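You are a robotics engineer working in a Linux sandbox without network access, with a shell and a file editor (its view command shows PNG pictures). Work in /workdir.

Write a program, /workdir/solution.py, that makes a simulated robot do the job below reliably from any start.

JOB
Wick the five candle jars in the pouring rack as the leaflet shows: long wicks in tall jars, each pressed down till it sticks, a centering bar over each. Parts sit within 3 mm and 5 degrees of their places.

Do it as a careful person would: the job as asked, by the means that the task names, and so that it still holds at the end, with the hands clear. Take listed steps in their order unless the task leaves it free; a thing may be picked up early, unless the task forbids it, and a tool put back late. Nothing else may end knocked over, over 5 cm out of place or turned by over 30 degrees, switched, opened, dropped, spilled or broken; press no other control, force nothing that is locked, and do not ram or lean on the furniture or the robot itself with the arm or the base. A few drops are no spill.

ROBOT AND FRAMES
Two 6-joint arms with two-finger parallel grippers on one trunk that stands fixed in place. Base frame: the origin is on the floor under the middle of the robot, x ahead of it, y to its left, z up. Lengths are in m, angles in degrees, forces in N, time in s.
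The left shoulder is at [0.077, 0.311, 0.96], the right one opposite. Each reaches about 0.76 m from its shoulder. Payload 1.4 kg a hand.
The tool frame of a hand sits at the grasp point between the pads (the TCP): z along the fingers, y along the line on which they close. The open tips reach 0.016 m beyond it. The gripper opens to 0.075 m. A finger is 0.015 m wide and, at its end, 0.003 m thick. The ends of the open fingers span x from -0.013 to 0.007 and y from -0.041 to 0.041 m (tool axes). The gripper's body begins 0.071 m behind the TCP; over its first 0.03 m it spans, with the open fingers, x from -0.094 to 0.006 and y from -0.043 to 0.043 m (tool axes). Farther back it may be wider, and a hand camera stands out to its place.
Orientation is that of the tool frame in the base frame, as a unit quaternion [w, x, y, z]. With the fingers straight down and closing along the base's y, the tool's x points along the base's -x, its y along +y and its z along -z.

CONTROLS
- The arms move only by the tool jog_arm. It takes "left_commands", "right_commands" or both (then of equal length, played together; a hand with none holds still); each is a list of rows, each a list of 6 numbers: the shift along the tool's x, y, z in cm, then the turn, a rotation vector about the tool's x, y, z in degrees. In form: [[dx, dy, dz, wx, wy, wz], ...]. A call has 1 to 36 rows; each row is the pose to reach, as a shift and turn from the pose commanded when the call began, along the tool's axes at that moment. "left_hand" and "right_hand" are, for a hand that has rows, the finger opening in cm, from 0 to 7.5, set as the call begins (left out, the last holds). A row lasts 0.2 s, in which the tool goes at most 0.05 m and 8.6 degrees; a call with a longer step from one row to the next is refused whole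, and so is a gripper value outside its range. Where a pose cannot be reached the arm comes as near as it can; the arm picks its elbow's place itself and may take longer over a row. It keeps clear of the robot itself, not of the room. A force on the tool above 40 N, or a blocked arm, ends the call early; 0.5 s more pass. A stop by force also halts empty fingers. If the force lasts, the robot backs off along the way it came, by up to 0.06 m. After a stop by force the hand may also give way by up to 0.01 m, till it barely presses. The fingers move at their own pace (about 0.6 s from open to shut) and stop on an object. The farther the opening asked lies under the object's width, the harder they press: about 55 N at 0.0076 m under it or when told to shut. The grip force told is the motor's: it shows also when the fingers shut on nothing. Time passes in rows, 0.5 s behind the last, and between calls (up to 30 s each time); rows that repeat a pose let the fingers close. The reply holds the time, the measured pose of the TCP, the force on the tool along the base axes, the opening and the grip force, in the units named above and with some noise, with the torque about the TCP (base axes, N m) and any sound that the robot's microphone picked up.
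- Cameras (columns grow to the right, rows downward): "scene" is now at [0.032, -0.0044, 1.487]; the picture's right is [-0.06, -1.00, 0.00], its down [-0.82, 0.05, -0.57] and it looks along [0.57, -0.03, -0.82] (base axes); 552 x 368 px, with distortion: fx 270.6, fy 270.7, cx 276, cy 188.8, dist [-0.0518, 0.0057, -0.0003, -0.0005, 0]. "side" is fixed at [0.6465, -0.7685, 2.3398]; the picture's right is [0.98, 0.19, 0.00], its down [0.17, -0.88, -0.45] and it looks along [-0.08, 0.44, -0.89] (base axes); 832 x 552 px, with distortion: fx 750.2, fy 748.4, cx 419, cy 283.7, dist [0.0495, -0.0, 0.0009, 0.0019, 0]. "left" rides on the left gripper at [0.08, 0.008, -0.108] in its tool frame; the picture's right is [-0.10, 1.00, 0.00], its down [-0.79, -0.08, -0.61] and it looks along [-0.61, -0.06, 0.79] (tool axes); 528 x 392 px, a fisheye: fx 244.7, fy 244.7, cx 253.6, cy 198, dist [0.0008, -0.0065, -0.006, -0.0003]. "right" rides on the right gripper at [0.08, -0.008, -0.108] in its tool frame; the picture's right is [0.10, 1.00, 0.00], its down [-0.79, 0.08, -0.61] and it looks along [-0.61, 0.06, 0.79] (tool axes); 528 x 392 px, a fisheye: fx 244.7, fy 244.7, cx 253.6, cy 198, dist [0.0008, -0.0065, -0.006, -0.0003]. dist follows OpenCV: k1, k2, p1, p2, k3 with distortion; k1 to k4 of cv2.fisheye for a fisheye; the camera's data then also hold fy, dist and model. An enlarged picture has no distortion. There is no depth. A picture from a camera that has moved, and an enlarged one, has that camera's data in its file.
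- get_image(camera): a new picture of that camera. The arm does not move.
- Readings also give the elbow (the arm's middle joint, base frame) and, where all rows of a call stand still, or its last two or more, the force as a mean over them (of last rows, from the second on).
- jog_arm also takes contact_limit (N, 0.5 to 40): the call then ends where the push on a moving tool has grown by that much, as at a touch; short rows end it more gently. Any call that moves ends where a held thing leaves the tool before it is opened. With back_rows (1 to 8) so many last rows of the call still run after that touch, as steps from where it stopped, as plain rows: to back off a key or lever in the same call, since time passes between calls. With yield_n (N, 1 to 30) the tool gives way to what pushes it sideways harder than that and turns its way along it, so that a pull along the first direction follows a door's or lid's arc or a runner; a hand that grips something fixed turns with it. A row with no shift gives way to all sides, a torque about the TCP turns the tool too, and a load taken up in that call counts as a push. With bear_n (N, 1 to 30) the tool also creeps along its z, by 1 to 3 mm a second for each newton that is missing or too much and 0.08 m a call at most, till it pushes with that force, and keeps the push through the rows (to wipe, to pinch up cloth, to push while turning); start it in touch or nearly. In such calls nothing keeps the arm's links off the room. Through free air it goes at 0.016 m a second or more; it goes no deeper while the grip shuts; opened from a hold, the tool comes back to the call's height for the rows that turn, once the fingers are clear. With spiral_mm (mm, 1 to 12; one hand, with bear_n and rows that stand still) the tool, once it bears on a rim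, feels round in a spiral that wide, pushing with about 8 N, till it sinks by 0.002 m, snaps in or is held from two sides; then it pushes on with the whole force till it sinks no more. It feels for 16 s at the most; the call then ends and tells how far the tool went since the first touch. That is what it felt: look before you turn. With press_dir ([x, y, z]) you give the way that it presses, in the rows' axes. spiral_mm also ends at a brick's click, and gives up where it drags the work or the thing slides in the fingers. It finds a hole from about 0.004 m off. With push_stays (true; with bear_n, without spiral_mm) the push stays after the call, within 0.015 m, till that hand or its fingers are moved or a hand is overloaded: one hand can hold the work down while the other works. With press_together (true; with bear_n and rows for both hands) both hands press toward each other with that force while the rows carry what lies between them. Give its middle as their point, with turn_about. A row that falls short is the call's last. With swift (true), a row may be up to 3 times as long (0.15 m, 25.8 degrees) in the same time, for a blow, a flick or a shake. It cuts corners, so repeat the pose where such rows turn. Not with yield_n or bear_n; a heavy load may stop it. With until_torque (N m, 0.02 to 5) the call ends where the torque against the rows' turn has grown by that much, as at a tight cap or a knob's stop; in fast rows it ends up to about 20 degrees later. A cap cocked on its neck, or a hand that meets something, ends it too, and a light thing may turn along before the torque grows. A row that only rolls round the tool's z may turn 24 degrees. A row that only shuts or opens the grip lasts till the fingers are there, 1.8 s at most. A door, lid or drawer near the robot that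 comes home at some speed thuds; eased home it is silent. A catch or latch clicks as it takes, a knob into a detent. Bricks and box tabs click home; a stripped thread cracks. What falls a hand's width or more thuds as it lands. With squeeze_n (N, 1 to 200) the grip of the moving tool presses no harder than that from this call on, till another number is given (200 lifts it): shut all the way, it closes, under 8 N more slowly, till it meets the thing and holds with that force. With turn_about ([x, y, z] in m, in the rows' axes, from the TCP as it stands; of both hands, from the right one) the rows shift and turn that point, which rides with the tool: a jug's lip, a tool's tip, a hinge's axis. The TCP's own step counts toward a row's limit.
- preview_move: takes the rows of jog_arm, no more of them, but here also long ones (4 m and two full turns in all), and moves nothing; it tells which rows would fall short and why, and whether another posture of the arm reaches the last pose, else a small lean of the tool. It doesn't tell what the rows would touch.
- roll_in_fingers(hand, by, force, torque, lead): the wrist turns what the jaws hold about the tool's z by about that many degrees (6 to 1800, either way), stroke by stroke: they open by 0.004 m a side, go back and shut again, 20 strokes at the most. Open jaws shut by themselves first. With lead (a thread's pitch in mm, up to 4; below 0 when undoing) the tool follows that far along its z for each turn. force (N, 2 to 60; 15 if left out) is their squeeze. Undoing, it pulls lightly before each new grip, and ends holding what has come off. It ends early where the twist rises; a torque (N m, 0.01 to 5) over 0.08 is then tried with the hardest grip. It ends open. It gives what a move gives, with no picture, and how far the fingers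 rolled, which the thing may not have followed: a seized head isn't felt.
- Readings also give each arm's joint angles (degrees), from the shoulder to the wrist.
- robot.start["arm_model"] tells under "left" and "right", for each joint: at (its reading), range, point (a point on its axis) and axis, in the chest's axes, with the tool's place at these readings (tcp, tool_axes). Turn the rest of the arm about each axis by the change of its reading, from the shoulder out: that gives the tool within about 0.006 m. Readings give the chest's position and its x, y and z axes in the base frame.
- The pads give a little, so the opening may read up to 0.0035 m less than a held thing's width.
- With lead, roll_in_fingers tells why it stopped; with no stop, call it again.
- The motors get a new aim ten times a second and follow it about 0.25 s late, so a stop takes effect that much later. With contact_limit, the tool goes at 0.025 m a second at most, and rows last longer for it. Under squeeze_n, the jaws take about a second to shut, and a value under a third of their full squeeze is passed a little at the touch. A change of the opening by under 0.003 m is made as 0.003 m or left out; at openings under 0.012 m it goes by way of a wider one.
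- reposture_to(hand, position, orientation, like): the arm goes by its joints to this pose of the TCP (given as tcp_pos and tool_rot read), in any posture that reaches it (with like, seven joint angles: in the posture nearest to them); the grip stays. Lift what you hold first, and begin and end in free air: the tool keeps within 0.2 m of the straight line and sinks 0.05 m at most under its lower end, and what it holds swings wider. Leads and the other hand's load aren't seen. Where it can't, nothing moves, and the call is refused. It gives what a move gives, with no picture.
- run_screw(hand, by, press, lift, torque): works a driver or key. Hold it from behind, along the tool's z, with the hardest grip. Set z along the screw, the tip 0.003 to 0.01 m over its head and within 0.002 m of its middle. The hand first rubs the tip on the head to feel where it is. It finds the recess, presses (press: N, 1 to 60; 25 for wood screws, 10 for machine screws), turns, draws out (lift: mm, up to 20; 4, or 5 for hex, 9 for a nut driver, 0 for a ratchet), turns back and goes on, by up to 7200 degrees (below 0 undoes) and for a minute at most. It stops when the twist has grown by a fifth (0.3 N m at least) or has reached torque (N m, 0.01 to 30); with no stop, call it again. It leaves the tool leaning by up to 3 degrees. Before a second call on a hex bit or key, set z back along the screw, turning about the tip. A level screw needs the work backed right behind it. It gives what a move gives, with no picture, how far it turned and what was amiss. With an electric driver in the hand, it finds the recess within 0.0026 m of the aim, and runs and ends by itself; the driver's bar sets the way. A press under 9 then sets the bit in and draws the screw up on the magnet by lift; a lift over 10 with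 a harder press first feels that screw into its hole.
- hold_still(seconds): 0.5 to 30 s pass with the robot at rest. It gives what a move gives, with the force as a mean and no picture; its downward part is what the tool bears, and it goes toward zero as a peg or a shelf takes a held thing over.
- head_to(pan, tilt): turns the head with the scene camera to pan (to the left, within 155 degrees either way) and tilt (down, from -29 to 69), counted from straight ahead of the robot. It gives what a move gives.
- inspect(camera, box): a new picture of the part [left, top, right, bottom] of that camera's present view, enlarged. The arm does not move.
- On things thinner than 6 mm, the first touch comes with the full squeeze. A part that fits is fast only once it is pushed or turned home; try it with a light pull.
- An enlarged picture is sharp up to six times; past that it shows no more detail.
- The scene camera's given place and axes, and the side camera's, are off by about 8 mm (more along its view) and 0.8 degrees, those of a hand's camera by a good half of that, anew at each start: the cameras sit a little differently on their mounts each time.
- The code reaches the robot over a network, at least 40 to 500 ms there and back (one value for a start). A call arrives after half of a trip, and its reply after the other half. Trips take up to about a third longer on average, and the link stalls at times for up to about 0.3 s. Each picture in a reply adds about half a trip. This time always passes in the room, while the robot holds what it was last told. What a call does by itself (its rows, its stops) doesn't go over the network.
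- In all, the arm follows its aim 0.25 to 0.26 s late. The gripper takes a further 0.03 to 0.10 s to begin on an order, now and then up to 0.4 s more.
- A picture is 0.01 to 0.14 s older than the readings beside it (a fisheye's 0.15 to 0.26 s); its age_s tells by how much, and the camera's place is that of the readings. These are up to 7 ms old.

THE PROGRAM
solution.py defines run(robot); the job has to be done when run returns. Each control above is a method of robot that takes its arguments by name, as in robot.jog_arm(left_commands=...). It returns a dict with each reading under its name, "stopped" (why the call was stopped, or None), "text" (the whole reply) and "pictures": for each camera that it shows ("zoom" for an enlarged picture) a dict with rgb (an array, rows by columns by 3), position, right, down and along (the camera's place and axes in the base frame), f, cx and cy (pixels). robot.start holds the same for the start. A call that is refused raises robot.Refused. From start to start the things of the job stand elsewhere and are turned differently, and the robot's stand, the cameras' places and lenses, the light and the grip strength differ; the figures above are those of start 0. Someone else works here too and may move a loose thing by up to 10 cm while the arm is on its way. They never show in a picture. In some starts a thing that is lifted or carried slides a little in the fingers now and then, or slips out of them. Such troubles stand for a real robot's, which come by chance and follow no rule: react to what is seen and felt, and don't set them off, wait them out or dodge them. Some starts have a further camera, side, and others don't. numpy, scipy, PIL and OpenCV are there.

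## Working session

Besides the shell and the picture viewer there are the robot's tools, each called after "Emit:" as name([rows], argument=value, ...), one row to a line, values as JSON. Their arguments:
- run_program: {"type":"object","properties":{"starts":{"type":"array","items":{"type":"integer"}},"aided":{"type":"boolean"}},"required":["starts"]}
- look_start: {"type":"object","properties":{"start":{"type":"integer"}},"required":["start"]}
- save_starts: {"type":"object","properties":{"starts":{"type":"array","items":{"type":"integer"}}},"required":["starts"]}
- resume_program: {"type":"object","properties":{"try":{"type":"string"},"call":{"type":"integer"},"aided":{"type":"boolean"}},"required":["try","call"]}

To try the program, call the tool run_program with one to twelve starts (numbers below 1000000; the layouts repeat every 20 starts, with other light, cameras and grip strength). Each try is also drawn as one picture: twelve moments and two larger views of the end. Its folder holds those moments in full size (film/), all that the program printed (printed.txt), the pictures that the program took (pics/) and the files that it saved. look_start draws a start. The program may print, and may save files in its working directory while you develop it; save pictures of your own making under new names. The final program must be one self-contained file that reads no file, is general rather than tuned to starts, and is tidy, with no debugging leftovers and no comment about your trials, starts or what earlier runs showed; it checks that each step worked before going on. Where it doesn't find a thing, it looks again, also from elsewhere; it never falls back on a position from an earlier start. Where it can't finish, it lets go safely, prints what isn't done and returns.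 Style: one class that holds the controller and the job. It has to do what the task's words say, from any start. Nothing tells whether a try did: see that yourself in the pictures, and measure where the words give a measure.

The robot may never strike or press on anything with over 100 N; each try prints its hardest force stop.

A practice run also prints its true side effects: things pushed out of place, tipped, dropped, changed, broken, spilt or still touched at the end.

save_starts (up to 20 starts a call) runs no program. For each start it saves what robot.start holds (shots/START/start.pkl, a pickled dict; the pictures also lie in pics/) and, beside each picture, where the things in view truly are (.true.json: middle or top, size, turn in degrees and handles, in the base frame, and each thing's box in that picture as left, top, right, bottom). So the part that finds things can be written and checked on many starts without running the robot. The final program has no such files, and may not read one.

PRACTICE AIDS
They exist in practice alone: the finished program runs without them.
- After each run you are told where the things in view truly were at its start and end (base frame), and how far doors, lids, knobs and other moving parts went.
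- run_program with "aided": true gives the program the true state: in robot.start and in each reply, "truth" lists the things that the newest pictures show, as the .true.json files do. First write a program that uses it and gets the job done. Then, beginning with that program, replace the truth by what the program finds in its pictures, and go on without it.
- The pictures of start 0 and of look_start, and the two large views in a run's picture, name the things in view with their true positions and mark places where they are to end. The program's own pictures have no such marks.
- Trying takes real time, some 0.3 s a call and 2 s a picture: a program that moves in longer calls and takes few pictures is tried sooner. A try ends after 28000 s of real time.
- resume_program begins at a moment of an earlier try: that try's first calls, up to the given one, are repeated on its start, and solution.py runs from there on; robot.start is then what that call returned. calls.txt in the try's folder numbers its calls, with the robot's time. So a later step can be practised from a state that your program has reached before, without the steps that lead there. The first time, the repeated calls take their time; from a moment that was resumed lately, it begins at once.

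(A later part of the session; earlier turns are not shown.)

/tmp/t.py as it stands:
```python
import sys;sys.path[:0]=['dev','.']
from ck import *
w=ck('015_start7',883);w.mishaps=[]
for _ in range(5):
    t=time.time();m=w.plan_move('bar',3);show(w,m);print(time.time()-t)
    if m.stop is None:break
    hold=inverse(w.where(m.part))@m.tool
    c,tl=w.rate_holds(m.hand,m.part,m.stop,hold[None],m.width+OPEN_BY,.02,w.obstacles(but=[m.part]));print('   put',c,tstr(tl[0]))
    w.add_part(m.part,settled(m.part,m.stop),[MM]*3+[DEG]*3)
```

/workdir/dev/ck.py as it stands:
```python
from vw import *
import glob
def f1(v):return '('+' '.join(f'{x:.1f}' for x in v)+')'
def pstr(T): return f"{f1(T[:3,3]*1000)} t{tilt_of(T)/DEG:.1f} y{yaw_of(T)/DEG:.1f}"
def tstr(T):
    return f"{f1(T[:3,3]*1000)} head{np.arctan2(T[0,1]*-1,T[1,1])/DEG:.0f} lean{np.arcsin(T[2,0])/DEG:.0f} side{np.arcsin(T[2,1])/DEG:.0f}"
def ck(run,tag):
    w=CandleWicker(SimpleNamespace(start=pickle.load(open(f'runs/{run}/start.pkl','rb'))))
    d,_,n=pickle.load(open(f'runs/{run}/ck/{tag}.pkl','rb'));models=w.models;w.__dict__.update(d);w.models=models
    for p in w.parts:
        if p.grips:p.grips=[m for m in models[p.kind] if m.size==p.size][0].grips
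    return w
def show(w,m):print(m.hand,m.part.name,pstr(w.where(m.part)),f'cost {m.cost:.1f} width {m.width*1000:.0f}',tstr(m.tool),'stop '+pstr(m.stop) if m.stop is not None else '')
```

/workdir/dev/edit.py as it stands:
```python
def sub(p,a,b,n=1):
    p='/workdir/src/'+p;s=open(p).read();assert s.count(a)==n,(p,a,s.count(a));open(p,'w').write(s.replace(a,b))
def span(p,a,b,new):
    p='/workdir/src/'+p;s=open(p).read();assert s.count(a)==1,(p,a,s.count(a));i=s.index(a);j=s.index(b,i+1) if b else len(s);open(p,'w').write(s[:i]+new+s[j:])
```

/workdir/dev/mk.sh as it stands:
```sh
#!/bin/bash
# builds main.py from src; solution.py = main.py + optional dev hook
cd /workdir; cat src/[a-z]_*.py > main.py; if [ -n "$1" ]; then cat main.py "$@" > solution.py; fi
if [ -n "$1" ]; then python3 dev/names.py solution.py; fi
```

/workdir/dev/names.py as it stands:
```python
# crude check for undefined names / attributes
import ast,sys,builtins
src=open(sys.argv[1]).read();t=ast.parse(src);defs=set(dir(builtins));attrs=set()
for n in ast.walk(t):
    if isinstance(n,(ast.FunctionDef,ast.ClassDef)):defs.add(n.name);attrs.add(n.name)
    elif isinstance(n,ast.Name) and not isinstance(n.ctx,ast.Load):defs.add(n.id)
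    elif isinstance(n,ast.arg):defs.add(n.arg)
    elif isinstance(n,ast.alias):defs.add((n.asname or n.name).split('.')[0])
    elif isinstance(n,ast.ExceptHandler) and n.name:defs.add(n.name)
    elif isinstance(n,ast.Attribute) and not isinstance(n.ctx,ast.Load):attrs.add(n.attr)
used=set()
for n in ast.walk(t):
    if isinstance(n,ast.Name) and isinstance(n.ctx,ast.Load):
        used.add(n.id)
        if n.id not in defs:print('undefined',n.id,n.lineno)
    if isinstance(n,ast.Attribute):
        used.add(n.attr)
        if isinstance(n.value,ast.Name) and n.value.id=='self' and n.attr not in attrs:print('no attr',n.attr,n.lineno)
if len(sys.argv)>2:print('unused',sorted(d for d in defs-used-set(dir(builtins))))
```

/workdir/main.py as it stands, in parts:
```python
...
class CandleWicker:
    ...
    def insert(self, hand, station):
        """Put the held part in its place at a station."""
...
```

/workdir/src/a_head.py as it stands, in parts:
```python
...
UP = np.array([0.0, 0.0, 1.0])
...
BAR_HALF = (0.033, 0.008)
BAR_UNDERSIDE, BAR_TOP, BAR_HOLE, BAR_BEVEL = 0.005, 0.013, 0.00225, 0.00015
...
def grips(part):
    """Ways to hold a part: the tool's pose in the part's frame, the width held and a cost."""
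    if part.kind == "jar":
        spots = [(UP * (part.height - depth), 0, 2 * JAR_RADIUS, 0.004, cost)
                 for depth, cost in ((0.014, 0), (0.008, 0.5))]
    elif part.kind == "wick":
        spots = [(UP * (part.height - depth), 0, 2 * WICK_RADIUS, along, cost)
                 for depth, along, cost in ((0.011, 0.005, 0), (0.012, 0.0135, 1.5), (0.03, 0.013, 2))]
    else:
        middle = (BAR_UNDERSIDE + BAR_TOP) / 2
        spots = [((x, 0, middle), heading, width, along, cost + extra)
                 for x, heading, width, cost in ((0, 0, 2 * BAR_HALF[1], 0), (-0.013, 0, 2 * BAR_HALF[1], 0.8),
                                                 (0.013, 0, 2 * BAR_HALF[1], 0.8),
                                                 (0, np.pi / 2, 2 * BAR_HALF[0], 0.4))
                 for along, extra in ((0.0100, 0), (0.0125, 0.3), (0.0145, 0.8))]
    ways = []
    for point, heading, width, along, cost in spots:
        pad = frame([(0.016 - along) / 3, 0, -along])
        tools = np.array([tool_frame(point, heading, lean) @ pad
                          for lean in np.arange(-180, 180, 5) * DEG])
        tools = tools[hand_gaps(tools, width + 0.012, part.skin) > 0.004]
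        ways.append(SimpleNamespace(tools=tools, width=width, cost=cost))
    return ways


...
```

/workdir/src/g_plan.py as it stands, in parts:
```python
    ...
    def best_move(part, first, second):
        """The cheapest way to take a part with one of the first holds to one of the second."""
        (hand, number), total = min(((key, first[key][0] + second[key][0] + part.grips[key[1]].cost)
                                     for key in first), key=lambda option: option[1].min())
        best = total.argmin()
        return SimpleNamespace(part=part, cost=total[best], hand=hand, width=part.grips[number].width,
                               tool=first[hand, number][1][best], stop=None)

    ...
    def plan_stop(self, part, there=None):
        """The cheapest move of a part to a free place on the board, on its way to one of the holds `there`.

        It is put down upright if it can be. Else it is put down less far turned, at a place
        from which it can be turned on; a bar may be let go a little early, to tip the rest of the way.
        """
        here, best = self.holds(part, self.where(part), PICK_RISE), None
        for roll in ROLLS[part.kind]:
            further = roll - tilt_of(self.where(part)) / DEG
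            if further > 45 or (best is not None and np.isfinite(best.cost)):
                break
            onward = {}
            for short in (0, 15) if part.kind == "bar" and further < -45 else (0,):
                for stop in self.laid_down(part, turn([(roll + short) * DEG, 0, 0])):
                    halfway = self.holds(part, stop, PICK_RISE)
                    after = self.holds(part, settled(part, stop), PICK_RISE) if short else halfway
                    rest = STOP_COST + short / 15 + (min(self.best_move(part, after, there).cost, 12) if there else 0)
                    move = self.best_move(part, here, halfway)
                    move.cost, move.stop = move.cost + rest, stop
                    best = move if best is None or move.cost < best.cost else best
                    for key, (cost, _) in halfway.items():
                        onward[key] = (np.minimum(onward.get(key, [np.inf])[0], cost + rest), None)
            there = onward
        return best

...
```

```bash
cd /workdir && export OMP_NUM_THREADS=1 && cat > /tmp/e.py <<'E'
import sys;sys.path.insert(0,'dev')
from edit import *
sub('src/a_head.py','''        middle = (BAR_UNDERSIDE + BAR_TOP) / 2
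        spots = [((x, 0, middle), heading, width, along, cost + extra)
                 for x, heading, width, cost in ((0, 0, 2 * BAR_HALF[1], 0), (-0.013, 0, 2 * BAR_HALF[1], 0.8),
                                                 (0.013, 0, 2 * BAR_HALF[1], 0.8),
                                                 (0, np.pi / 2, 2 * BAR_HALF[0], 0.4))
                 for along, extra in ((0.0100, 0), (0.0125, 0.3), (0.0145, 0.8))]
''','''        middle, (length, width) = (BAR_UNDERSIDE + BAR_TOP) / 2, 2 * np.array(BAR_HALF)
        places = [((x, 0, middle), 0, width, cost) for x, cost in ((0, 0), (-0.013, 0.8), (0.013, 0.8))]
        places += [(UP * z, np.pi / 2, length, cost) for z, cost in ((middle, 0.4), (BAR_UNDERSIDE, 0.8))]
        spots = [(point, heading, span, along, cost + extra) for point, heading, span, cost in places
                 for along, extra in ((0.0100, 0), (0.0125, 0.3), (0.0145, 0.8))]
''')
sub('src/g_plan.py',"(min(self.best_move(part, after, there).cost, 12) if there else 0)","(self.best_move(part, after, there).cost if there else 0)")
E
python /tmp/e.py && bash dev/mk.sh && python /tmp/t.py
```

```text
Traceback (most recent call last):
  File "/tmp/e.py", line 3, in <module>
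    sub('src/a_head.py','''        middle = (BAR_UNDERSIDE + BAR_TOP) / 2
    ~~~^^^^^^^^^^^^^^^^^^^^^^^^^^^^^^^^^^^^^^^^^^^^^^^^^^^^^^^^^^^^^^^^^^
  File "/workdir/dev/edit.py", line 2, in sub
    p='/workdir/src/'+p;s=open(p).read();assert s.count(a)==n,(p,a,s.count(a));open(p,'w').write(s.replace(a,b))
                          ~~~~^^^
FileNotFoundError: [Errno 2] No such file or directory: '/workdir/src/src/a_head.py'
```

```bash
cd /workdir && export OMP_NUM_THREADS=1 && sed -i "s#'src/#'#" /tmp/e.py && python /tmp/e.py && bash dev/mk.sh && python /tmp/t.py
```

```text
left bar (287.6 61.4 753.1) t179.5 y97.3 cost 15.8 width 66 (293.2 62.1 761.5) head7 lean25 side0 stop (379.3 13.8 761.1) t105.0 y45.0
25.68497920036316
   put [1.04] (374.7 18.4 768.7) head-45 lean-50 side-0
right bar (379.2 13.9 758.0) t90.0 y45.0 cost 7.9 width 66 (389.2 3.9 769.4) head-45 lean30 side-0 stop (382.6 10.5 752.1) t15.0 y45.0
15.839389562606812
   put [0.81] (377.4 15.7 768.8) head-45 lean-45 side-0
left bar (383.8 9.3 750.0) t0.0 y45.0 cost 2.4 width 66 (376.9 16.2 767.0) head-45 lean-45 side-0 
0.1845235824584961
```

```bash
cd /workdir && bash dev/mk.sh dev/log.py && cp main.py /tmp/main_v3.py
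```

```text
(no output)
```

Emit:
run_program(starts=[7,10,1,2,3,5,6,8,9,13,14,15], aided=true)

```text
start 7: the program ran to its end; ended at 1725 s after 974 calls; force stops 0; side effects: none; picture: runs/016_start7/film.png
truly, at the start (base frame, m): pouring rack middle [0.574, -0.112, 0.761], turned 101.0 degrees; short candle jar middle [0.642, 0.281, 0.775], turned 95.0 degrees; centering bar middle [0.538, -0.378, 0.757], turned 11.0 degrees; tall candle jar middle [0.552, 0.32, 0.778], turned -30.0 degrees; centering bar middle [0.347, -0.342, 0.756], turned -176.0 degrees; short candle jar middle [0.517, 0.184, 0.774], turned -157.0 degrees; centering bar middle [0.529, -0.434, 0.757], turned -139.0 degrees; tall candle jar middle [0.421, 0.151, 0.783], turned 176.0 degrees; centering bar middle [0.458, -0.372, 0.757], turned -26.0 degrees; short candle jar middle [0.339, 0.258, 0.774], turned 26.0 degrees; centering bar middle [0.289, 0.054, 0.746], turned 96.0 degrees; short wick middle [0.405, 0.07, 0.787], turned -90.0 degrees; long wick middle [0.405, -0.095, 0.796], turned -90.0 degrees; short wick middle [0.405, 0.015, 0.787], turned -90.0 degrees; long wick middle [0.405, -0.15, 0.796], turned -90.0 degrees; short wick middle [0.405, -0.04, 0.787], turned -90.0 degrees
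truly, at the end (base frame, m): pouring rack middle [0.575, -0.112, 0.76], turned 101.0 degrees; short candle jar middle [0.575, -0.112, 0.783], turned 58.0 degrees; centering bar middle [0.545, 0.043, 0.808], turned 11.0 degrees; tall candle jar middle [0.559, -0.036, 0.791], turned -98.0 degrees; centering bar middle [0.606, -0.265, 0.808], turned -169.0 degrees; short candle jar middle [0.545, 0.042, 0.782], turned -13.0 degrees; centering bar middle [0.591, -0.189, 0.826], turned -169.0 degrees; tall candle jar middle [0.59, -0.189, 0.792], turned 167.0 degrees; centering bar middle [0.576, -0.111, 0.808], turned 11.0 degrees; short candle jar middle [0.605, -0.266, 0.783], turned -42.0 degrees; centering bar middle [0.559, -0.036, 0.826], turned 11.0 degrees; short wick middle [0.575, -0.112, 0.801], turned -67.0 degrees; long wick middle [0.59, -0.189, 0.81], turned 172.0 degrees; short wick middle [0.544, 0.042, 0.8], turned 12.0 degrees; long wick middle [0.559, -0.036, 0.81], turned -169.0 degrees; short wick middle [0.605, -0.266, 0.801], turned -171.0 degrees
the short jar slipped out of the right hand
the short jar is in place at ring 1
the short jar is in place at ring 3
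the short jar is in place at ring 5
the tall jar is in place at ring 2
the tall jar is not where it was
the tall jar is in place at ring 4
the short wick is in place at ring 1
the short wick is in place at ring 3
the short wick is in place at ring 5
the tall wick is in place at ring 2
the tall wick is in place at ring 4
the bar is in place at ring 1
the bar is in place at ring 3
the bar is in place at ring 5
the bar is in place at ring 2
the bar is in place at ring 4
All five jars are wicked and have their bars.

start 10: the program ran to its end; ended at 1606 s after 883 calls; force stops 0; side effects: none; picture: runs/016_start10/film.png
truly, at the start (base frame, m): pouring rack middle [0.445, -0.03, 0.76], turned -90.0 degrees; short candle jar middle [0.52, 0.273, 0.775], turned -4.0 degrees; centering bar middle [0.509, -0.351, 0.757], turned 116.0 degrees; tall candle jar middle [0.454, 0.374, 0.778], turned 43.0 degrees; centering bar middle [0.46, -0.268, 0.757], turned -135.0 degrees; short candle jar middle [0.208, 0.188, 0.77], turned -103.0 degrees; centering bar middle [0.37, -0.32, 0.757], turned -90.0 degrees; tall candle jar middle [0.247, 0.068, 0.783], turned 81.0 degrees; centering bar middle [0.263, -0.326, 0.756], turned -163.0 degrees; short candle jar middle [0.236, 0.347, 0.774], turned -15.0 degrees; centering bar middle [0.378, 0.12, 0.757], turned 79.0 degrees; short wick middle [0.305, 0.12, 0.787], turned -90.0 degrees; long wick middle [0.305, -0.045, 0.796], turned -90.0 degrees; short wick middle [0.305, 0.065, 0.787], turned -90.0 degrees; long wick middle [0.305, -0.1, 0.796], turned -90.0 degrees; short wick middle [0.305, 0.01, 0.787], turned -90.0 degrees
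truly, at the end (base frame, m): pouring rack middle [0.445, -0.03, 0.76], turned -90.0 degrees; short candle jar middle [0.444, -0.187, 0.782], turned -32.0 degrees; centering bar middle [0.445, 0.127, 0.808], turned 180.0 degrees; tall candle jar middle [0.444, -0.108, 0.791], turned -86.0 degrees; centering bar middle [0.445, -0.107, 0.826], turned 0.0 degrees; short candle jar middle [0.445, 0.126, 0.782], turned -32.0 degrees; centering bar middle [0.444, -0.186, 0.808], turned 180.0 degrees; tall candle jar middle [0.444, 0.048, 0.791], turned -11.0 degrees; centering bar middle [0.444, 0.048, 0.826], turned 0.0 degrees; short candle jar middle [0.445, -0.03, 0.782], turned 115.0 degrees; centering bar middle [0.444, -0.03, 0.808], turned 0.0 degrees; short wick middle [0.445, 0.126, 0.8], turned -104.0 degrees; long wick middle [0.444, -0.108, 0.809], turned 56.0 degrees; short wick middle [0.445, -0.03, 0.8], turned -107.0 degrees; long wick middle [0.444, 0.048, 0.809], turned -62.0 degrees; short wick middle [0.444, -0.187, 0.8], turned 4.0 degrees
the short jar is in place at ring 1
the short jar is in place at ring 3
the short jar is in place at ring 5
the tall jar is in place at ring 2
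the tall jar is in place at ring 4
the short wick is in place at ring 1
the short wick is in place at ring 3
the short wick is in place at ring 5
the tall wick is in place at ring 2
the tall wick is in place at ring 4
the bar is in place at ring 1
the bar is in place at ring 3
the bar is in place at ring 5
the bar is in place at ring 2
the bar is in place at ring 4
All five jars are wicked and have their bars.

start 1: the program ran to its end; ended at 1630 s after 852 calls; force stops 0; side effects: none; picture: runs/016_start1/film.png
truly, at the start (base frame, m): pouring rack middle [0.545, -0.08, 0.76], turned -90.0 degrees; short candle jar middle [0.617, 0.286, 0.775], turned -36.0 degrees; centering bar middle [0.622, -0.356, 0.757], turned -56.0 degrees; tall candle jar middle [0.524, 0.351, 0.772], turned 29.0 degrees; centering bar middle [0.513, -0.324, 0.757], turned 37.0 degrees; short candle jar middle [0.484, 0.172, 0.774], turned 36.0 degrees; centering bar middle [0.462, -0.399, 0.757], turned 13.0 degrees; tall candle jar middle [0.364, 0.179, 0.783], turned -84.0 degrees; centering bar middle [0.366, -0.357, 0.756], turned -14.0 degrees; short candle jar middle [0.426, 0.331, 0.763], turned 20.0 degrees; centering bar middle [0.369, -0.207, 0.756], turned 146.0 degrees; short wick middle [0.405, 0.07, 0.787], turned -90.0 degrees; long wick middle [0.405, -0.095, 0.796], turned -90.0 degrees; short wick middle [0.405, 0.015, 0.787], turned -90.0 degrees; long wick middle [0.405, -0.15, 0.796], turned -90.0 degrees; short wick middle [0.405, -0.04, 0.787], turned -90.0 degrees
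truly, at the end (base frame, m): pouring rack middle [0.546, -0.08, 0.76], turned -90.0 degrees; short candle jar middle [0.546, 0.077, 0.782], turned -26.0 degrees; centering bar middle [0.546, -0.002, 0.826], turned 0.0 degrees; tall candle jar middle [0.546, -0.002, 0.791], turned -38.0 degrees; centering bar middle [0.544, -0.08, 0.808], turned 0.0 degrees; short candle jar middle [0.545, -0.236, 0.782], turned 7.0 degrees; centering bar middle [0.544, -0.236, 0.808], turned 0.0 degrees; tall candle jar middle [0.546, -0.158, 0.791], turned -91.0 degrees; centering bar middle [0.545, -0.158, 0.826], turned 180.0 degrees; short candle jar middle [0.545, -0.08, 0.782], turned -31.0 degrees; centering bar middle [0.546, 0.077, 0.808], turned -178.0 degrees; short wick middle [0.546, 0.077, 0.8], turned -137.0 degrees; long wick middle [0.546, -0.158, 0.809], turned -168.0 degrees; short wick middle [0.545, -0.08, 0.8], turned 41.0 degrees; long wick middle [0.546, -0.002, 0.809], turned -168.0 degrees; short wick middle [0.545, -0.236, 0.8], turned -153.0 degrees
the short jar is in place at ring 1
the short jar is not where it was
the short jar is in place at ring 3
the short jar is in place at ring 5
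the tall jar is in place at ring 2
the tall jar is in place at ring 4
the short wick is in place at ring 1
the short wick is in place at ring 3
the short wick is in place at ring 5
the tall wick is in place at ring 2
the tall wick is in place at ring 4
the bar is in place at ring 1
the bar is in place at ring 3
the bar is in place at ring 5
the bar is in place at ring 2
the bar is in place at ring 4
All five jars are wicked and have their bars.

start 2: the program ran to its end; ended at 1546 s after 960 calls; force stops 0; side effects: none; picture: runs/016_start2/film.png
truly, at the start (base frame, m): pouring rack middle [0.495, -0.08, 0.76], turned -90.0 degrees; short candle jar middle [0.634, 0.22, 0.77], turned -124.0 degrees; centering bar middle [0.554, -0.425, 0.757], turned -42.0 degrees; tall candle jar middle [0.281, 0.247, 0.783], turned 139.0 degrees; centering bar middle [0.472, -0.356, 0.757], turned -143.0 degrees; short candle jar middle [0.466, 0.193, 0.774], turned -106.0 degrees; centering bar middle [0.404, -0.434, 0.757], turned -160.0 degrees; tall candle jar middle [0.279, 0.02, 0.783], turned -77.0 degrees; centering bar middle [0.393, -0.353, 0.756], turned 115.0 degrees; short candle jar middle [0.453, 0.337, 0.763], turned 115.0 degrees; centering bar middle [0.319, -0.27, 0.756], turned 61.0 degrees; short wick middle [0.355, 0.07, 0.787], turned -90.0 degrees; long wick middle [0.355, -0.095, 0.796], turned -90.0 degrees; short wick middle [0.355, 0.015, 0.787], turned -90.0 degrees; long wick middle [0.355, -0.15, 0.796], turned -90.0 degrees; short wick middle [0.355, -0.04, 0.787], turned -90.0 degrees
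truly, at the end (base frame, m): pouring rack middle [0.495, -0.081, 0.76], turned -90.0 degrees; short candle jar middle [0.494, 0.075, 0.782], turned -143.0 degrees; centering bar middle [0.494, -0.003, 0.826], turned 0.0 degrees; tall candle jar middle [0.494, -0.003, 0.791], turned 151.0 degrees; centering bar middle [0.495, -0.08, 0.808], turned 0.0 degrees; short candle jar middle [0.495, -0.237, 0.782], turned -166.0 degrees; centering bar middle [0.496, -0.159, 0.826], turned 0.0 degrees; tall candle jar middle [0.495, -0.159, 0.791], turned 151.0 degrees; centering bar middle [0.494, 0.075, 0.808], turned 2.0 degrees; short candle jar middle [0.494, -0.08, 0.782], turned 8.0 degrees; centering bar middle [0.496, -0.237, 0.808], turned 0.0 degrees; short wick middle [0.494, -0.08, 0.8], turned -119.0 degrees; long wick middle [0.494, -0.003, 0.809], turned -3.0 degrees; short wick middle [0.494, 0.075, 0.8], turned -124.0 degrees; long wick middle [0.495, -0.159, 0.809], turned 102.0 degrees; short wick middle [0.495, -0.237, 0.8], turned -26.0 degrees
the short jar is not where it was
the short jar is in place at ring 1
the short jar is in place at ring 3
the short jar is in place at ring 5
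the tall jar is in place at ring 2
the tall jar is in place at ring 4
the short wick is in place at ring 1
the short wick is in place at ring 3
the short wick is in place at ring 5
the tall wick is in place at ring 2
the tall wick is in place at ring 4
the bar is in place at ring 1
the bar is in place at ring 3
the bar is in place at ring 5
the bar is in place at ring 2
the bar is in place at ring 4
All five jars are wicked and have their bars.

start 3: the program ran to its end; ended at 1500 s after 1023 calls; force stops 0; side effects: none; picture: runs/016_start3/film.png
truly, at the start (base frame, m): pouring rack middle [0.534, 0.04, 0.761], turned 85.0 degrees; short candle jar middle [0.556, 0.496, 0.763], turned 56.0 degrees; centering bar middle [0.415, -0.176, 0.757], turned -47.0 degrees; tall candle jar middle [0.567, 0.416, 0.784], turned 178.0 degrees; centering bar middle [0.297, -0.24, 0.756], turned 123.0 degrees; short candle jar middle [0.286, 0.217, 0.774], turned -152.0 degrees; centering bar middle [0.41, -0.281, 0.757], turned -151.0 degrees; tall candle jar middle [0.406, 0.316, 0.783], turned -127.0 degrees; centering bar middle [0.519, -0.236, 0.757], turned 113.0 degrees; short candle jar middle [0.331, 0.475, 0.763], turned 25.0 degrees; centering bar middle [0.324, -0.131, 0.756], turned 48.0 degrees; short wick middle [0.355, 0.22, 0.787], turned -90.0 degrees; long wick middle [0.355, 0.055, 0.796], turned -90.0 degrees; short wick middle [0.355, 0.165, 0.787], turned -90.0 degrees; long wick middle [0.355, 0.0, 0.796], turned -90.0 degrees; short wick middle [0.355, 0.11, 0.787], turned -90.0 degrees
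truly, at the end (base frame, m): pouring rack middle [0.534, 0.04, 0.761], turned 84.0 degrees; short candle jar middle [0.548, 0.195, 0.783], turned 162.0 degrees; centering bar middle [0.534, 0.04, 0.808], turned -5.0 degrees; tall candle jar middle [0.526, -0.038, 0.792], turned 130.0 degrees; centering bar middle [0.539, 0.117, 0.826], turned 175.0 degrees; short candle jar middle [0.534, 0.041, 0.783], turned 32.0 degrees; centering bar middle [0.548, 0.194, 0.808], turned -5.0 degrees; tall candle jar middle [0.54, 0.118, 0.792], turned -41.0 degrees; centering bar middle [0.526, -0.037, 0.826], turned 175.0 degrees; short candle jar middle [0.518, -0.115, 0.782], turned -77.0 degrees; centering bar middle [0.518, -0.116, 0.808], turned 175.0 degrees; short wick middle [0.548, 0.195, 0.801], turned -1.0 degrees; long wick middle [0.526, -0.038, 0.81], turned -171.0 degrees; short wick middle [0.534, 0.041, 0.801], turned -9.0 degrees; long wick middle [0.54, 0.118, 0.81], turned 29.0 degrees; short wick middle [0.518, -0.115, 0.801], turned -127.0 degrees
the short jar is in place at ring 1
the short jar is in place at ring 3
the short jar is in place at ring 5
the tall jar is in place at ring 2
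the tall jar is in place at ring 4
the short wick is in place at ring 1
the short wick is in place at ring 3
the short wick is in place at ring 5
the tall wick is in place at ring 2
the tall wick is in place at ring 4
the bar is in place at ring 1
the bar is in place at ring 3
the bar is in place at ring 5
the bar is in place at ring 2
the bar is in place at ring 4
All five jars are wicked and have their bars.

start 5: the program ran to its end; ended at 1749 s after 1001 calls; force stops 0; side effects: none; picture: runs/016_start5/film.png
truly, at the start (base frame, m): pouring rack middle [0.595, 0.07, 0.76], turned -90.0 degrees; short candle jar middle [0.373, 0.433, 0.773], turned -95.0 degrees; centering bar middle [0.643, -0.198, 0.757], turned -38.0 degrees; tall candle jar middle [0.489, 0.38, 0.783], turned -36.0 degrees; centering bar middle [0.597, -0.262, 0.757], turned -34.0 degrees; short candle jar middle [0.645, 0.329, 0.775], turned -54.0 degrees; centering bar middle [0.412, -0.203, 0.756], turned -92.0 degrees; tall candle jar middle [0.354, 0.196, 0.779], turned 109.0 degrees; centering bar middle [0.51, -0.25, 0.757], turned 84.0 degrees; short candle jar middle [0.518, 0.476, 0.763], turned 155.0 degrees; centering bar middle [0.511, -0.135, 0.757], turned -105.0 degrees; short wick middle [0.455, 0.22, 0.787], turned -90.0 degrees; long wick middle [0.455, 0.055, 0.796], turned -90.0 degrees; short wick middle [0.455, 0.165, 0.787], turned -90.0 degrees; long wick middle [0.455, 0.0, 0.796], turned -90.0 degrees; short wick middle [0.455, 0.11, 0.787], turned -90.0 degrees
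truly, at the end (base frame, m): pouring rack middle [0.597, 0.068, 0.76], turned -90.0 degrees; short candle jar middle [0.597, -0.089, 0.782], turned -110.0 degrees; centering bar middle [0.644, -0.199, 0.757], turned -37.0 degrees; tall candle jar middle [0.596, 0.146, 0.791], turned 168.0 degrees; centering bar middle [0.597, -0.009, 0.826], turned 0.0 degrees; short candle jar middle [0.596, 0.068, 0.782], turned -95.0 degrees; centering bar middle [0.597, -0.088, 0.808], turned 180.0 degrees; tall candle jar middle [0.597, -0.01, 0.791], turned 35.0 degrees; centering bar middle [0.597, 0.068, 0.808], turned 180.0 degrees; short candle jar middle [0.518, 0.476, 0.763], turned 155.0 degrees; centering bar middle [0.597, 0.147, 0.826], turned 180.0 degrees; short wick middle [0.455, 0.219, 0.787], turned -90.0 degrees; long wick middle [0.597, -0.01, 0.809], turned -26.0 degrees; short wick middle [0.596, 0.068, 0.8], turned -2.0 degrees; long wick middle [0.596, 0.146, 0.809], turned -56.0 degrees; large blue mat middle [0.455, -0.46, 0.74], turned 174.0 degrees
the short jar doesn't go into its place
the short jar is in place at ring 1
the short jar is in place at ring 3
no hand can bring a short jar to its place
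no hand can bring a short jar to its place
no hand can bring a short jar to its place
no hand can bring a short jar to its place
no hand can bring a short jar to its place
no hand can bring a short jar to its place
no hand can bring a short jar to its place
the tall jar is in place at ring 2
the tall jar is in place at ring 4
the short wick is in place at ring 1
the short wick is in place at ring 3
the tall wick is in place at ring 2
the tall wick is in place at ring 4
the bar is in place at ring 1
the bar is in place at ring 3
the bar is in place at ring 2
the bar is in place at ring 4
Not done: jar at ring 5, wick at ring 5, bar at ring 5

start 6: the program ran to its end; ended at 1466 s after 990 calls; force stops 0; side effects: none; picture: runs/016_start6/film.png
truly, at the start (base frame, m): pouring rack middle [0.607, 0.022, 0.761], turned -91.0 degrees; short candle jar middle [0.631, 0.421, 0.77], turned -68.0 degrees; centering bar middle [0.504, -0.333, 0.757], turned 176.0 degrees; tall candle jar middle [0.477, 0.31, 0.783], turned 47.0 degrees; centering bar middle [0.618, -0.315, 0.757], turned -61.0 degrees; short candle jar middle [0.59, 0.265, 0.775], turned -90.0 degrees; centering bar middle [0.542, -0.255, 0.757], turned 85.0 degrees; tall candle jar middle [0.344, 0.233, 0.783], turned 64.0 degrees; centering bar middle [0.428, -0.231, 0.756], turned -113.0 degrees; short candle jar middle [0.413, 0.439, 0.763], turned 7.0 degrees; centering bar middle [0.342, -0.211, 0.756], turned 60.0 degrees; short wick middle [0.405, 0.17, 0.787], turned -90.0 degrees; long wick middle [0.405, 0.005, 0.796], turned -90.0 degrees; short wick middle [0.405, 0.115, 0.787], turned -90.0 degrees; long wick middle [0.405, -0.05, 0.796], turned -90.0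 degrees; short wick middle [0.405, 0.06, 0.787], turned -90.0 degrees
truly, at the end (base frame, m): pouring rack middle [0.607, 0.022, 0.761], turned -91.0 degrees; short candle jar middle [0.608, 0.022, 0.783], turned -116.0 degrees; centering bar middle [0.609, 0.099, 0.826], turned -1.0 degrees; tall candle jar middle [0.609, 0.099, 0.792], turned 52.0 degrees; centering bar middle [0.607, -0.057, 0.826], turned 0.0 degrees; short candle jar middle [0.605, -0.134, 0.783], turned 86.0 degrees; centering bar middle [0.607, 0.023, 0.808], turned 0.0 degrees; tall candle jar middle [0.606, -0.057, 0.792], turned -1.0 degrees; centering bar middle [0.605, -0.133, 0.808], turned 180.0 degrees; short candle jar middle [0.61, 0.178, 0.783], turned -16.0 degrees; centering bar middle [0.61, 0.179, 0.808], turned -180.0 degrees; short wick middle [0.608, 0.022, 0.801], turned -13.0 degrees; long wick middle [0.609, 0.099, 0.81], turned 24.0 degrees; short wick middle [0.605, -0.134, 0.801], turned -177.0 degrees; long wick middle [0.606, -0.057, 0.81], turned 176.0 degrees; short wick middle [0.61, 0.178, 0.801], turned -154.0 degrees
the short jar is in place at ring 1
the short jar is in place at ring 3
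the short jar is in place at ring 5
the tall jar is not where it was
the tall jar is in place at ring 2
the tall jar is in place at ring 4
the short wick is in place at ring 1
the short wick is in place at ring 3
the short wick is in place at ring 5
the tall wick is in place at ring 2
the tall wick is in place at ring 4
the bar is in place at ring 1
the bar is in place at ring 3
the bar is in place at ring 5
the bar is in place at ring 2
the bar is in place at ring 4
All five jars are wicked and have their bars.

start 8: the program ran to its end; ended at 1310 s after 913 calls; force stops 0; side effects: none; picture: runs/016_start8/film.png
truly, at the start (base frame, m): pouring rack middle [0.595, 0.02, 0.76], turned -90.0 degrees; short candle jar middle [0.392, 0.377, 0.774], turned -54.0 degrees; centering bar middle [0.676, -0.292, 0.757], turned 38.0 degrees; tall candle jar middle [0.479, 0.364, 0.783], turned -166.0 degrees; centering bar middle [0.623, -0.248, 0.757], turned 93.0 degrees; short candle jar middle [0.657, 0.289, 0.775], turned -114.0 degrees; centering bar middle [0.473, -0.306, 0.756], turned 113.0 degrees; tall candle jar middle [0.402, 0.021, 0.783], turned -162.0 degrees; centering bar middle [0.4, -0.262, 0.756], turned -93.0 degrees; short candle jar middle [0.612, 0.425, 0.769], turned -87.0 degrees; centering bar middle [0.409, -0.129, 0.756], turned -73.0 degrees; short wick middle [0.455, 0.17, 0.787], turned -90.0 degrees; long wick middle [0.455, 0.005, 0.796], turned -90.0 degrees; short wick middle [0.455, 0.115, 0.787], turned -90.0 degrees; long wick middle [0.455, -0.05, 0.796], turned -90.0 degrees; short wick middle [0.455, 0.06, 0.787], turned -90.0 degrees
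truly, at the end (base frame, m): pouring rack middle [0.596, 0.019, 0.76], turned -90.0 degrees; short candle jar middle [0.595, 0.019, 0.782], turned -88.0 degrees; centering bar middle [0.596, -0.059, 0.826], turned 0.0 degrees; tall candle jar middle [0.595, 0.098, 0.791], turned 165.0 degrees; centering bar middle [0.594, 0.098, 0.826], turned 180.0 degrees; short candle jar middle [0.595, 0.176, 0.782], turned -131.0 degrees; centering bar middle [0.594, 0.02, 0.808], turned -180.0 degrees; tall candle jar middle [0.596, -0.059, 0.791], turned -99.0 degrees; centering bar middle [0.594, 0.176, 0.808], turned -180.0 degrees; short candle jar middle [0.595, -0.137, 0.782], turned 154.0 degrees; centering bar middle [0.595, -0.138, 0.808], turned -180.0 degrees; short wick middle [0.595, 0.019, 0.8], turned -160.0 degrees; long wick middle [0.595, 0.098, 0.809], turned 5.0 degrees; short wick middle [0.595, 0.176, 0.8], turned -175.0 degrees; long wick middle [0.596, -0.059, 0.809], turned -27.0 degrees; short wick middle [0.595, -0.137, 0.8], turned -160.0 degrees
the short jar is in place at ring 1
the short jar is in place at ring 3
the short jar is in place at ring 5
the tall jar is in place at ring 2
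the tall jar is in place at ring 4
the short wick is in place at ring 1
the short wick is in place at ring 3
the short wick is in place at ring 5
the tall wick is in place at ring 2
the tall wick is in place at ring 4
the bar is in place at ring 1
the bar is in place at ring 3
the bar is in place at ring 5
the bar is in place at ring 2
the bar is in place at ring 4
All five jars are wicked and have their bars.

start 9: the program ran to its end; ended at 1667 s after 920 calls; force stops 0; side effects: none; picture: runs/016_start9/film.png
truly, at the start (base frame, m): pouring rack middle [0.445, 0.02, 0.76], turned -90.0 degrees; short candle jar middle [0.46, 0.329, 0.774], turned 87.0 degrees; centering bar middle [0.534, -0.254, 0.757], turned 21.0 degrees; tall candle jar middle [0.379, 0.316, 0.783], turned -7.0 degrees; centering bar middle [0.441, -0.277, 0.757], turned -166.0 degrees; short candle jar middle [0.529, 0.183, 0.775], turned -77.0 degrees; centering bar middle [0.325, -0.264, 0.756], turned -96.0 degrees; tall candle jar middle [0.237, 0.047, 0.783], turned 153.0 degrees; centering bar middle [0.27, -0.291, 0.756], turned -87.0 degrees; short candle jar middle [0.429, 0.423, 0.769], turned 158.0 degrees; centering bar middle [0.282, -0.194, 0.756], turned -19.0 degrees; short wick middle [0.305, 0.17, 0.787], turned -90.0 degrees; long wick middle [0.305, 0.005, 0.796], turned -90.0 degrees; short wick middle [0.305, 0.115, 0.787], turned -90.0 degrees; long wick middle [0.305, -0.05, 0.796], turned -90.0 degrees; short wick middle [0.305, 0.06, 0.787], turned -90.0 degrees
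truly, at the end (base frame, m): pouring rack middle [0.445, 0.02, 0.76], turned -90.0 degrees; short candle jar middle [0.446, 0.02, 0.782], turned -121.0 degrees; centering bar middle [0.445, 0.099, 0.826], turned 1.0 degrees; tall candle jar middle [0.445, -0.058, 0.791], turned -24.0 degrees; centering bar middle [0.445, -0.136, 0.808], turned 180.0 degrees; short candle jar middle [0.444, 0.176, 0.782], turned -96.0 degrees; centering bar middle [0.445, 0.176, 0.808], turned -180.0 degrees; tall candle jar middle [0.445, 0.098, 0.791], turned 40.0 degrees; centering bar middle [0.445, -0.057, 0.826], turned 0.0 degrees; short candle jar middle [0.446, -0.137, 0.782], turned 37.0 degrees; centering bar middle [0.445, 0.02, 0.808], turned 0.0 degrees; short wick middle [0.444, 0.176, 0.8], turned 55.0 degrees; long wick middle [0.445, 0.098, 0.809], turned 80.0 degrees; short wick middle [0.446, 0.02, 0.8], turned 10.0 degrees; long wick middle [0.445, -0.058, 0.809], turned -55.0 degrees; short wick middle [0.446, -0.137, 0.8], turned -135.0 degrees
the short jar is in place at ring 1
the short jar is in place at ring 3
the short jar is in place at ring 5
the tall jar is in place at ring 2
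the tall jar is in place at ring 4
the short wick is in place at ring 1
the short wick is in place at ring 3
the short wick is in place at ring 5
the tall wick is in place at ring 2
the tall wick is in place at ring 4
the bar is in place at ring 1
the bar is in place at ring 3
the bar is in place at ring 5
the bar is in place at ring 2
the bar is in place at ring 4
All five jars are wicked and have their bars.

start 13: the program ran to its end; ended at 1776 s after 923 calls; force stops 0; side effects: none; picture: runs/016_start13/film.png
truly, at the start (base frame, m): pouring rack middle [0.445, 0.02, 0.76], turned -90.0 degrees; short candle jar middle [0.395, 0.391, 0.774], turned 93.0 degrees; centering bar middle [0.483, -0.255, 0.757], turned -99.0 degrees; tall candle jar middle [0.283, 0.449, 0.772], turned -90.0 degrees; centering bar middle [0.381, -0.322, 0.757], turned 20.0 degrees; short candle jar middle [0.415, 0.284, 0.774], turned -25.0 degrees; centering bar middle [0.373, -0.223, 0.757], turned 146.0 degrees; tall candle jar middle [0.239, 0.136, 0.783], turned 87.0 degrees; centering bar middle [0.292, -0.331, 0.756], turned 24.0 degrees; short candle jar middle [0.503, 0.426, 0.769], turned 88.0 degrees; centering bar middle [0.221, -0.27, 0.753], turned -66.0 degrees; short wick middle [0.305, 0.17, 0.787], turned -90.0 degrees; long wick middle [0.305, 0.005, 0.796], turned -90.0 degrees; short wick middle [0.305, 0.115, 0.787], turned -90.0 degrees; long wick middle [0.305, -0.05, 0.796], turned -90.0 degrees; short wick middle [0.305, 0.06, 0.787], turned -90.0 degrees
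truly, at the end (base frame, m): pouring rack middle [0.445, 0.02, 0.76], turned -90.0 degrees; short candle jar middle [0.444, 0.021, 0.782], turned -147.0 degrees; centering bar middle [0.443, 0.021, 0.808], turned 0.0 degrees; tall candle jar middle [0.444, -0.058, 0.791], turned -71.0 degrees; centering bar middle [0.443, 0.177, 0.808], turned 0.0 degrees; short candle jar middle [0.444, 0.176, 0.782], turned 115.0 degrees; centering bar middle [0.443, -0.136, 0.808], turned 180.0 degrees; tall candle jar middle [0.445, 0.099, 0.791], turned 169.0 degrees; centering bar middle [0.443, -0.058, 0.826], turned -180.0 degrees; short candle jar middle [0.444, -0.136, 0.782], turned -46.0 degrees; centering bar middle [0.444, 0.098, 0.826], turned -180.0 degrees; short wick middle [0.444, 0.021, 0.8], turned -70.0 degrees; long wick middle [0.444, -0.058, 0.809], turned 78.0 degrees; short wick middle [0.444, 0.176, 0.8], turned -35.0 degrees; long wick middle [0.445, 0.099, 0.809], turned -90.0 degrees; short wick middle [0.444, -0.136, 0.8], turned -175.0 degrees
the short jar is in place at ring 1
the short jar is in place at ring 3
the short jar is in place at ring 5
the tall jar is in place at ring 2
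the tall jar is in place at ring 4
the short wick is in place at ring 1
the short wick is in place at ring 3
the short wick is in place at ring 5
the tall wick is in place at ring 2
the tall wick is in place at ring 4
the bar is in place at ring 1
the bar is in place at ring 3
the bar is in place at ring 5
the bar is in place at ring 2
the bar is in place at ring 4
All five jars are wicked and have their bars.

start 14: the program ran to its end; ended at 1718 s after 893 calls; force stops 0; side effects: none; picture: runs/016_start14/film.png
truly, at the start (base frame, m): pouring rack middle [0.513, 0.001, 0.76], turned 73.0 degrees; short candle jar middle [0.394, 0.449, 0.763], turned 92.0 degrees; centering bar middle [0.559, -0.244, 0.757], turned -88.0 degrees; tall candle jar middle [0.489, 0.452, 0.772], turned 41.0 degrees; centering bar middle [0.441, -0.301, 0.757], turned -170.0 degrees; short candle jar middle [0.292, 0.118, 0.774], turned -157.0 degrees; centering bar middle [0.299, -0.334, 0.756], turned -15.0 degrees; tall candle jar middle [0.554, 0.29, 0.784], turned 156.0 degrees; centering bar middle [0.581, -0.313, 0.757], turned -150.0 degrees; short candle jar middle [0.417, 0.372, 0.774], turned -104.0 degrees; centering bar middle [0.279, -0.253, 0.753], turned -148.0 degrees; short wick middle [0.355, 0.17, 0.787], turned -90.0 degrees; long wick middle [0.355, 0.005, 0.796], turned -90.0 degrees; short wick middle [0.355, 0.115, 0.787], turned -90.0 degrees; long wick middle [0.355, -0.05, 0.796], turned -90.0 degrees; short wick middle [0.355, 0.06, 0.787], turned -90.0 degrees
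truly, at the end (base frame, m): pouring rack middle [0.514, 0.0, 0.76], turned 73.0 degrees; short candle jar middle [0.559, 0.149, 0.783], turned 45.0 degrees; centering bar middle [0.514, 0.001, 0.808], turned -17.0 degrees; tall candle jar middle [0.491, -0.074, 0.791], turned -53.0 degrees; centering bar middle [0.468, -0.15, 0.808], turned 163.0 degrees; short candle jar middle [0.468, -0.149, 0.782], turned 153.0 degrees; centering bar middle [0.491, -0.074, 0.826], turned 163.0 degrees; tall candle jar middle [0.536, 0.075, 0.792], turned 135.0 degrees; centering bar middle [0.536, 0.074, 0.826], turned 163.0 degrees; short candle jar middle [0.513, 0.0, 0.782], turned -149.0 degrees; centering bar middle [0.559, 0.149, 0.808], turned -16.0 degrees; short wick middle [0.559, 0.149, 0.801], turned -148.0 degrees; long wick middle [0.536, 0.075, 0.81], turned -32.0 degrees; short wick middle [0.513, 0.0, 0.801], turned -168.0 degrees; long wick middle [0.491, -0.074, 0.809], turned 155.0 degrees; short wick middle [0.468, -0.149, 0.8], turned -103.0 degrees
the short jar is in place at ring 1
the short jar is in place at ring 3
the short jar is in place at ring 5
the tall jar is in place at ring 2
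the tall jar is in place at ring 4
the short wick is in place at ring 1
the short wick is in place at ring 3
the short wick is in place at ring 5
the tall wick is in place at ring 2
the tall wick is in place at ring 4
the bar is in place at ring 1
the bar is in place at ring 3
the bar is in place at ring 5
the bar is in place at ring 2
the bar is in place at ring 4
All five jars are wicked and have their bars.

start 15: the program ran to its end; ended at 1471 s after 926 calls; force stops 0; side effects: none; picture: runs/016_start15/film.png
truly, at the start (base frame, m): pouring rack middle [0.445, -0.08, 0.76], turned -90.0 degrees; short candle jar middle [0.302, 0.229, 0.774], turned 90.0 degrees; centering bar middle [0.328, -0.432, 0.756], turned 3.0 degrees; tall candle jar middle [0.399, 0.354, 0.772], turned 21.0 degrees; centering bar middle [0.283, -0.333, 0.756], turned -122.0 degrees; short candle jar middle [0.529, 0.028, 0.775], turned -20.0 degrees; centering bar middle [0.406, -0.405, 0.757], turned -123.0 degrees; tall candle jar middle [0.362, 0.163, 0.783], turned 79.0 degrees; centering bar middle [0.53, -0.426, 0.757], turned -124.0 degrees; short candle jar middle [0.283, 0.354, 0.763], turned -161.0 degrees; centering bar middle [0.24, -0.138, 0.756], turned -77.0 degrees; short wick middle [0.305, 0.07, 0.787], turned -90.0 degrees; long wick middle [0.305, -0.095, 0.796], turned -90.0 degrees; short wick middle [0.305, 0.015, 0.787], turned -90.0 degrees; long wick middle [0.305, -0.15, 0.796], turned -90.0 degrees; short wick middle [0.305, -0.04, 0.787], turned -90.0 degrees
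truly, at the end (base frame, m): pouring rack middle [0.446, -0.08, 0.76], turned -90.0 degrees; short candle jar middle [0.446, 0.076, 0.782], turned -122.0 degrees; centering bar middle [0.446, 0.077, 0.808], turned 180.0 degrees; tall candle jar middle [0.445, -0.001, 0.791], turned -172.0 degrees; centering bar middle [0.446, -0.236, 0.808], turned 0.0 degrees; short candle jar middle [0.446, -0.236, 0.782], turned -14.0 degrees; centering bar middle [0.444, -0.08, 0.808], turned 0.0 degrees; tall candle jar middle [0.445, -0.158, 0.791], turned 69.0 degrees; centering bar middle [0.445, 0.0, 0.826], turned 180.0 degrees; short candle jar middle [0.445, -0.08, 0.782], turned -93.0 degrees; centering bar middle [0.444, -0.159, 0.826], turned 180.0 degrees; short wick middle [0.446, 0.076, 0.8], turned -86.0 degrees; long wick middle [0.445, -0.001, 0.809], turned 70.0 degrees; short wick middle [0.445, -0.08, 0.8], turned -100.0 degrees; long wick middle [0.445, -0.158, 0.809], turned 2.0 degrees; short wick middle [0.446, -0.236, 0.8], turned 130.0 degrees
the short jar is in place at ring 1
the short jar is in place at ring 3
the short jar is in place at ring 5
the tall jar is in place at ring 2
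the tall jar is in place at ring 4
the short wick is in place at ring 1
the short wick is in place at ring 3
the short wick is in place at ring 5
the tall wick is in place at ring 2
the tall wick is in place at ring 4
the bar is in place at ring 1
the bar is in place at ring 3
the bar is in place at ring 5
the bar is in place at ring 2
the bar is in place at ring 4
All five jars are wicked and have their bars.
```

```bash
cd /workdir && grep -E '^(FILL|FAILURE|PRINT|END|CRASH|  PLAN|  LOSE|  VERIFY|  FORGET|    ENTER|CHECKPOINT)' runs/016_start5/out.txt | cut -c1-220 | head -70; for s in 7 10 1 2 3 5 6 8 9 13 14 15; do echo == $s; grep -E '^(FAILURE|END|CRASH|  FORGET)' runs/016_start$s/out.txt | cut -c1-200 | uniq | head -8; done
```

```text
    ENTER bar 0.75 (506.0 -253.3 750.1) t0.0 y84.0
    ENTER bar 0.82 (407.9 -206.1 749.9) t0.1 y87.9
    ENTER bar 0.84 (507.5 -138.2 749.9) t0.1 y75.2
    ENTER bar 0.70 (592.6 -265.5 750.1) t0.1 y145.4
    ENTER bar 0.85 (639.1 -201.7 749.9) t0.0 y142.2
    ENTER short jar 0.54 (740.3 -189.0 747.3) t33.3 y179.9
    ENTER short wick 0.69 (452.2 108.0 749.7) t0.5 y36.2
    ENTER tall wick 0.70 (451.9 52.8 749.8) t0.4 y34.8
    ENTER tall wick 0.75 (452.5 -2.4 750.1) t0.2 y167.0
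    ENTER short wick 0.75 (453.6 218.2 750.0) t0.1 y-140.2
    ENTER short wick 0.79 (453.5 162.9 750.0) t0.1 y-132.5
    ENTER tall jar 0.81 (363.7 194.9 749.8) t20.9 y-0.4
    ENTER short jar 0.81 (645.3 326.3 750.1) t0.1 y54.6
    ENTER short jar 0.77 (516.9 473.8 739.7) t0.2 y-178.4
    ENTER short jar 0.76 (372.2 431.4 750.0) t0.1 y-163.4
CHECKPOINT survey call 88
CHECKPOINT 88 call 88
  VERIFY short jar [646s t212]
  VERIFY short wick [646s t212]
  LOSE short jar [680s t242]
  FORGET short jar [680s t242]
    ENTER tall jar 0.64 (487.3 377.0 750.0) t0.1 y-127.8
  VERIFY tall jar [871s t309]
FILL jar 0 [879s t322]
  PLAN left short jar at (371.8 431.2 750.4) t0.1 y-163.4 cost 2.7 width 50 tool (366.4 429.6 790.4) head17 lean-45 side-0  0s
FAILURE ('jar', 0) RuntimeError("the short jar doesn't go into its place") insert:2118 < fill:2157 < work:2252
PRINT the short jar doesn't go into its place
CHECKPOINT 219 call 219
FILL jar 0 [1277s t516]
  PLAN right short jar at (405.4 -67.6 750.0) t0.1 y119.7 cost 1.5 width 50 tool (401.6 -63.8 791.5) head-45 lean-30 side0  0s
PRINT the short jar is in place at ring 1
CHECKPOINT 289 call 289
FILL jar 2 [1387s t586]
  PLAN left short jar at (643.6 325.8 750.0) t0.1 y54.6 cost 1.5 width 50 tool (638.2 324.9 791.5) head10 lean-30 side0  0s
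PRINT the short jar is in place at ring 3
CHECKPOINT 333 call 333
FILL jar 4 [1502s t658]
FAILURE ('jar', 4) RuntimeError('no hand can bring a short jar to its place') plan_move:1807 < fill:2154 < work:2252
PRINT no hand can bring a short jar to its place
CHECKPOINT 333 call 333
  VERIFY short jar [1504s t658]
FILL jar 4 [1504s t658]
FAILURE ('jar', 4) RuntimeError('no hand can bring a short jar to its place') plan_move:1807 < fill:2154 < work:2252
PRINT no hand can bring a short jar to its place
CHECKPOINT 333 call 333
  VERIFY short jar [1505s t658]
FILL jar 4 [1505s t658]
FAILURE ('jar', 4) RuntimeError('no hand can bring a short jar to its place') plan_move:1807 < fill:2154 < work:2252
PRINT no hand can bring a short jar to its place
CHECKPOINT 333 call 333
  VERIFY short jar [1507s t658]
FILL jar 4 [1507s t658]
FAILURE ('jar', 4) RuntimeError('no hand can bring a short jar to its place') plan_move:1807 < fill:2154 < work:2252
PRINT no hand can bring a short jar to its place
CHECKPOINT 333 call 333
  VERIFY short jar [1508s t658]
FILL jar 4 [1508s t658]
FAILURE ('jar', 4) RuntimeError('no hand can bring a short jar to its place') plan_move:1807 < fill:2154 < work:2252
PRINT no hand can bring a short jar to its place
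CHECKPOINT 333 call 333
  VERIFY short jar [1509s t658]
FILL jar 4 [1509s t658]
FAILURE ('jar', 4) RuntimeError('no hand can bring a short jar to its place') plan_move:1807 < fill:2154 < work:2252
PRINT no hand can bring a short jar to its place
CHECKPOINT 333 call 333
  VERIFY short jar [1510s t658]
FILL jar 4 [1510s t658]
FAILURE ('jar', 4) RuntimeError('no hand can bring a short jar to its place') plan_move:1807 < fill:2154 < work:2252
PRINT no hand can bring a short jar to its place
CHECKPOINT 333 call 333
== 7
FAILURE ('jar', 0) RuntimeError('the short jar slipped out of the right hand') check_grip:1193 < follow:1159 < run_legs:1330 < travel:1308 < bring:1960 < insert:2107 < fill:2157 < work:2252
  FORGET short jar [851s t329]
  FORGET tall jar [1339s t644]
FAILURE ('jar', 3) RuntimeError('the tall jar is not where it was') pick:1879 < fill:2155 < work:2252
END {('jar', 0): 1, ('jar', 3): 1} [3184s t1725 calls 974] {'jog_arm': 1722, 'inspect': 400} cpu 363
== 10
  FORGET tall jar [555s t211]
  FORGET tall wick [1066s t425]
END {} [3043s t1605 calls 883] {'jog_arm': 1602, 'inspect': 404} cpu 351
== 1
  FORGET short jar [855s t348]
FAILURE ('jar', 2) RuntimeError('the short jar is not where it was') pick:1879 < fill:2155 < work:2252
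END {('jar', 2): 1} [2937s t1630 calls 852] {'jog_arm': 1705, 'inspect': 380} cpu 251
== 2
  FORGET short jar [925s t362]
FAILURE ('jar', 0) RuntimeError('the short jar is not where it was') pick:1879 < fill:2155 < work:2252
END {('jar', 0): 1} [3005s t1546 calls 960] {'jog_arm': 1686, 'inspect': 340} cpu 317
== 3
END {} [2961s t1500 calls 1023] {'jog_arm': 1794, 'inspect': 323} cpu 256
== 5
  FORGET short jar [680s t242]
FAILURE ('jar', 0) RuntimeError("the short jar doesn't go into its place") insert:2118 < fill:2157 < work:2252
FAILURE ('jar', 4) RuntimeError('no hand can bring a short jar to its place') plan_move:1807 < fill:2154 < work:2252
END {('jar', 0): 1, 'put down': 0, ('jar', 4): 7} [3354s t1749 calls 1001] {'jog_arm': 2028, 'inspect': 399} cpu 290
== 6
  FORGET tall jar [1100s t458]
FAILURE ('jar', 1) RuntimeError('the tall jar is not where it was') pick:1879 < fill:2155 < work:2252
  FORGET short wick [1124s t479]
  FORGET short wick [1236s t546]
END {('jar', 1): 1} [2881s t1466 calls 990] {'jog_arm': 1577, 'inspect': 392} cpu 312
== 8
END {} [2717s t1310 calls 913] {'jog_arm': 1561, 'inspect': 320} cpu 239
== 9
END {} [3171s t1667 calls 920] {'jog_arm': 1780, 'inspect': 395} cpu 318
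== 13
  FORGET tall wick [969s t396]
END {} [3220s t1776 calls 923] {'jog_arm': 1816, 'inspect': 424} cpu 321
== 14
END {} [3095s t1718 calls 893] {'jog_arm': 1845, 'inspect': 382} cpu 250
== 15
END {} [2915s t1471 calls 926] {'jog_arm': 1636, 'inspect': 330} cpu 294
```

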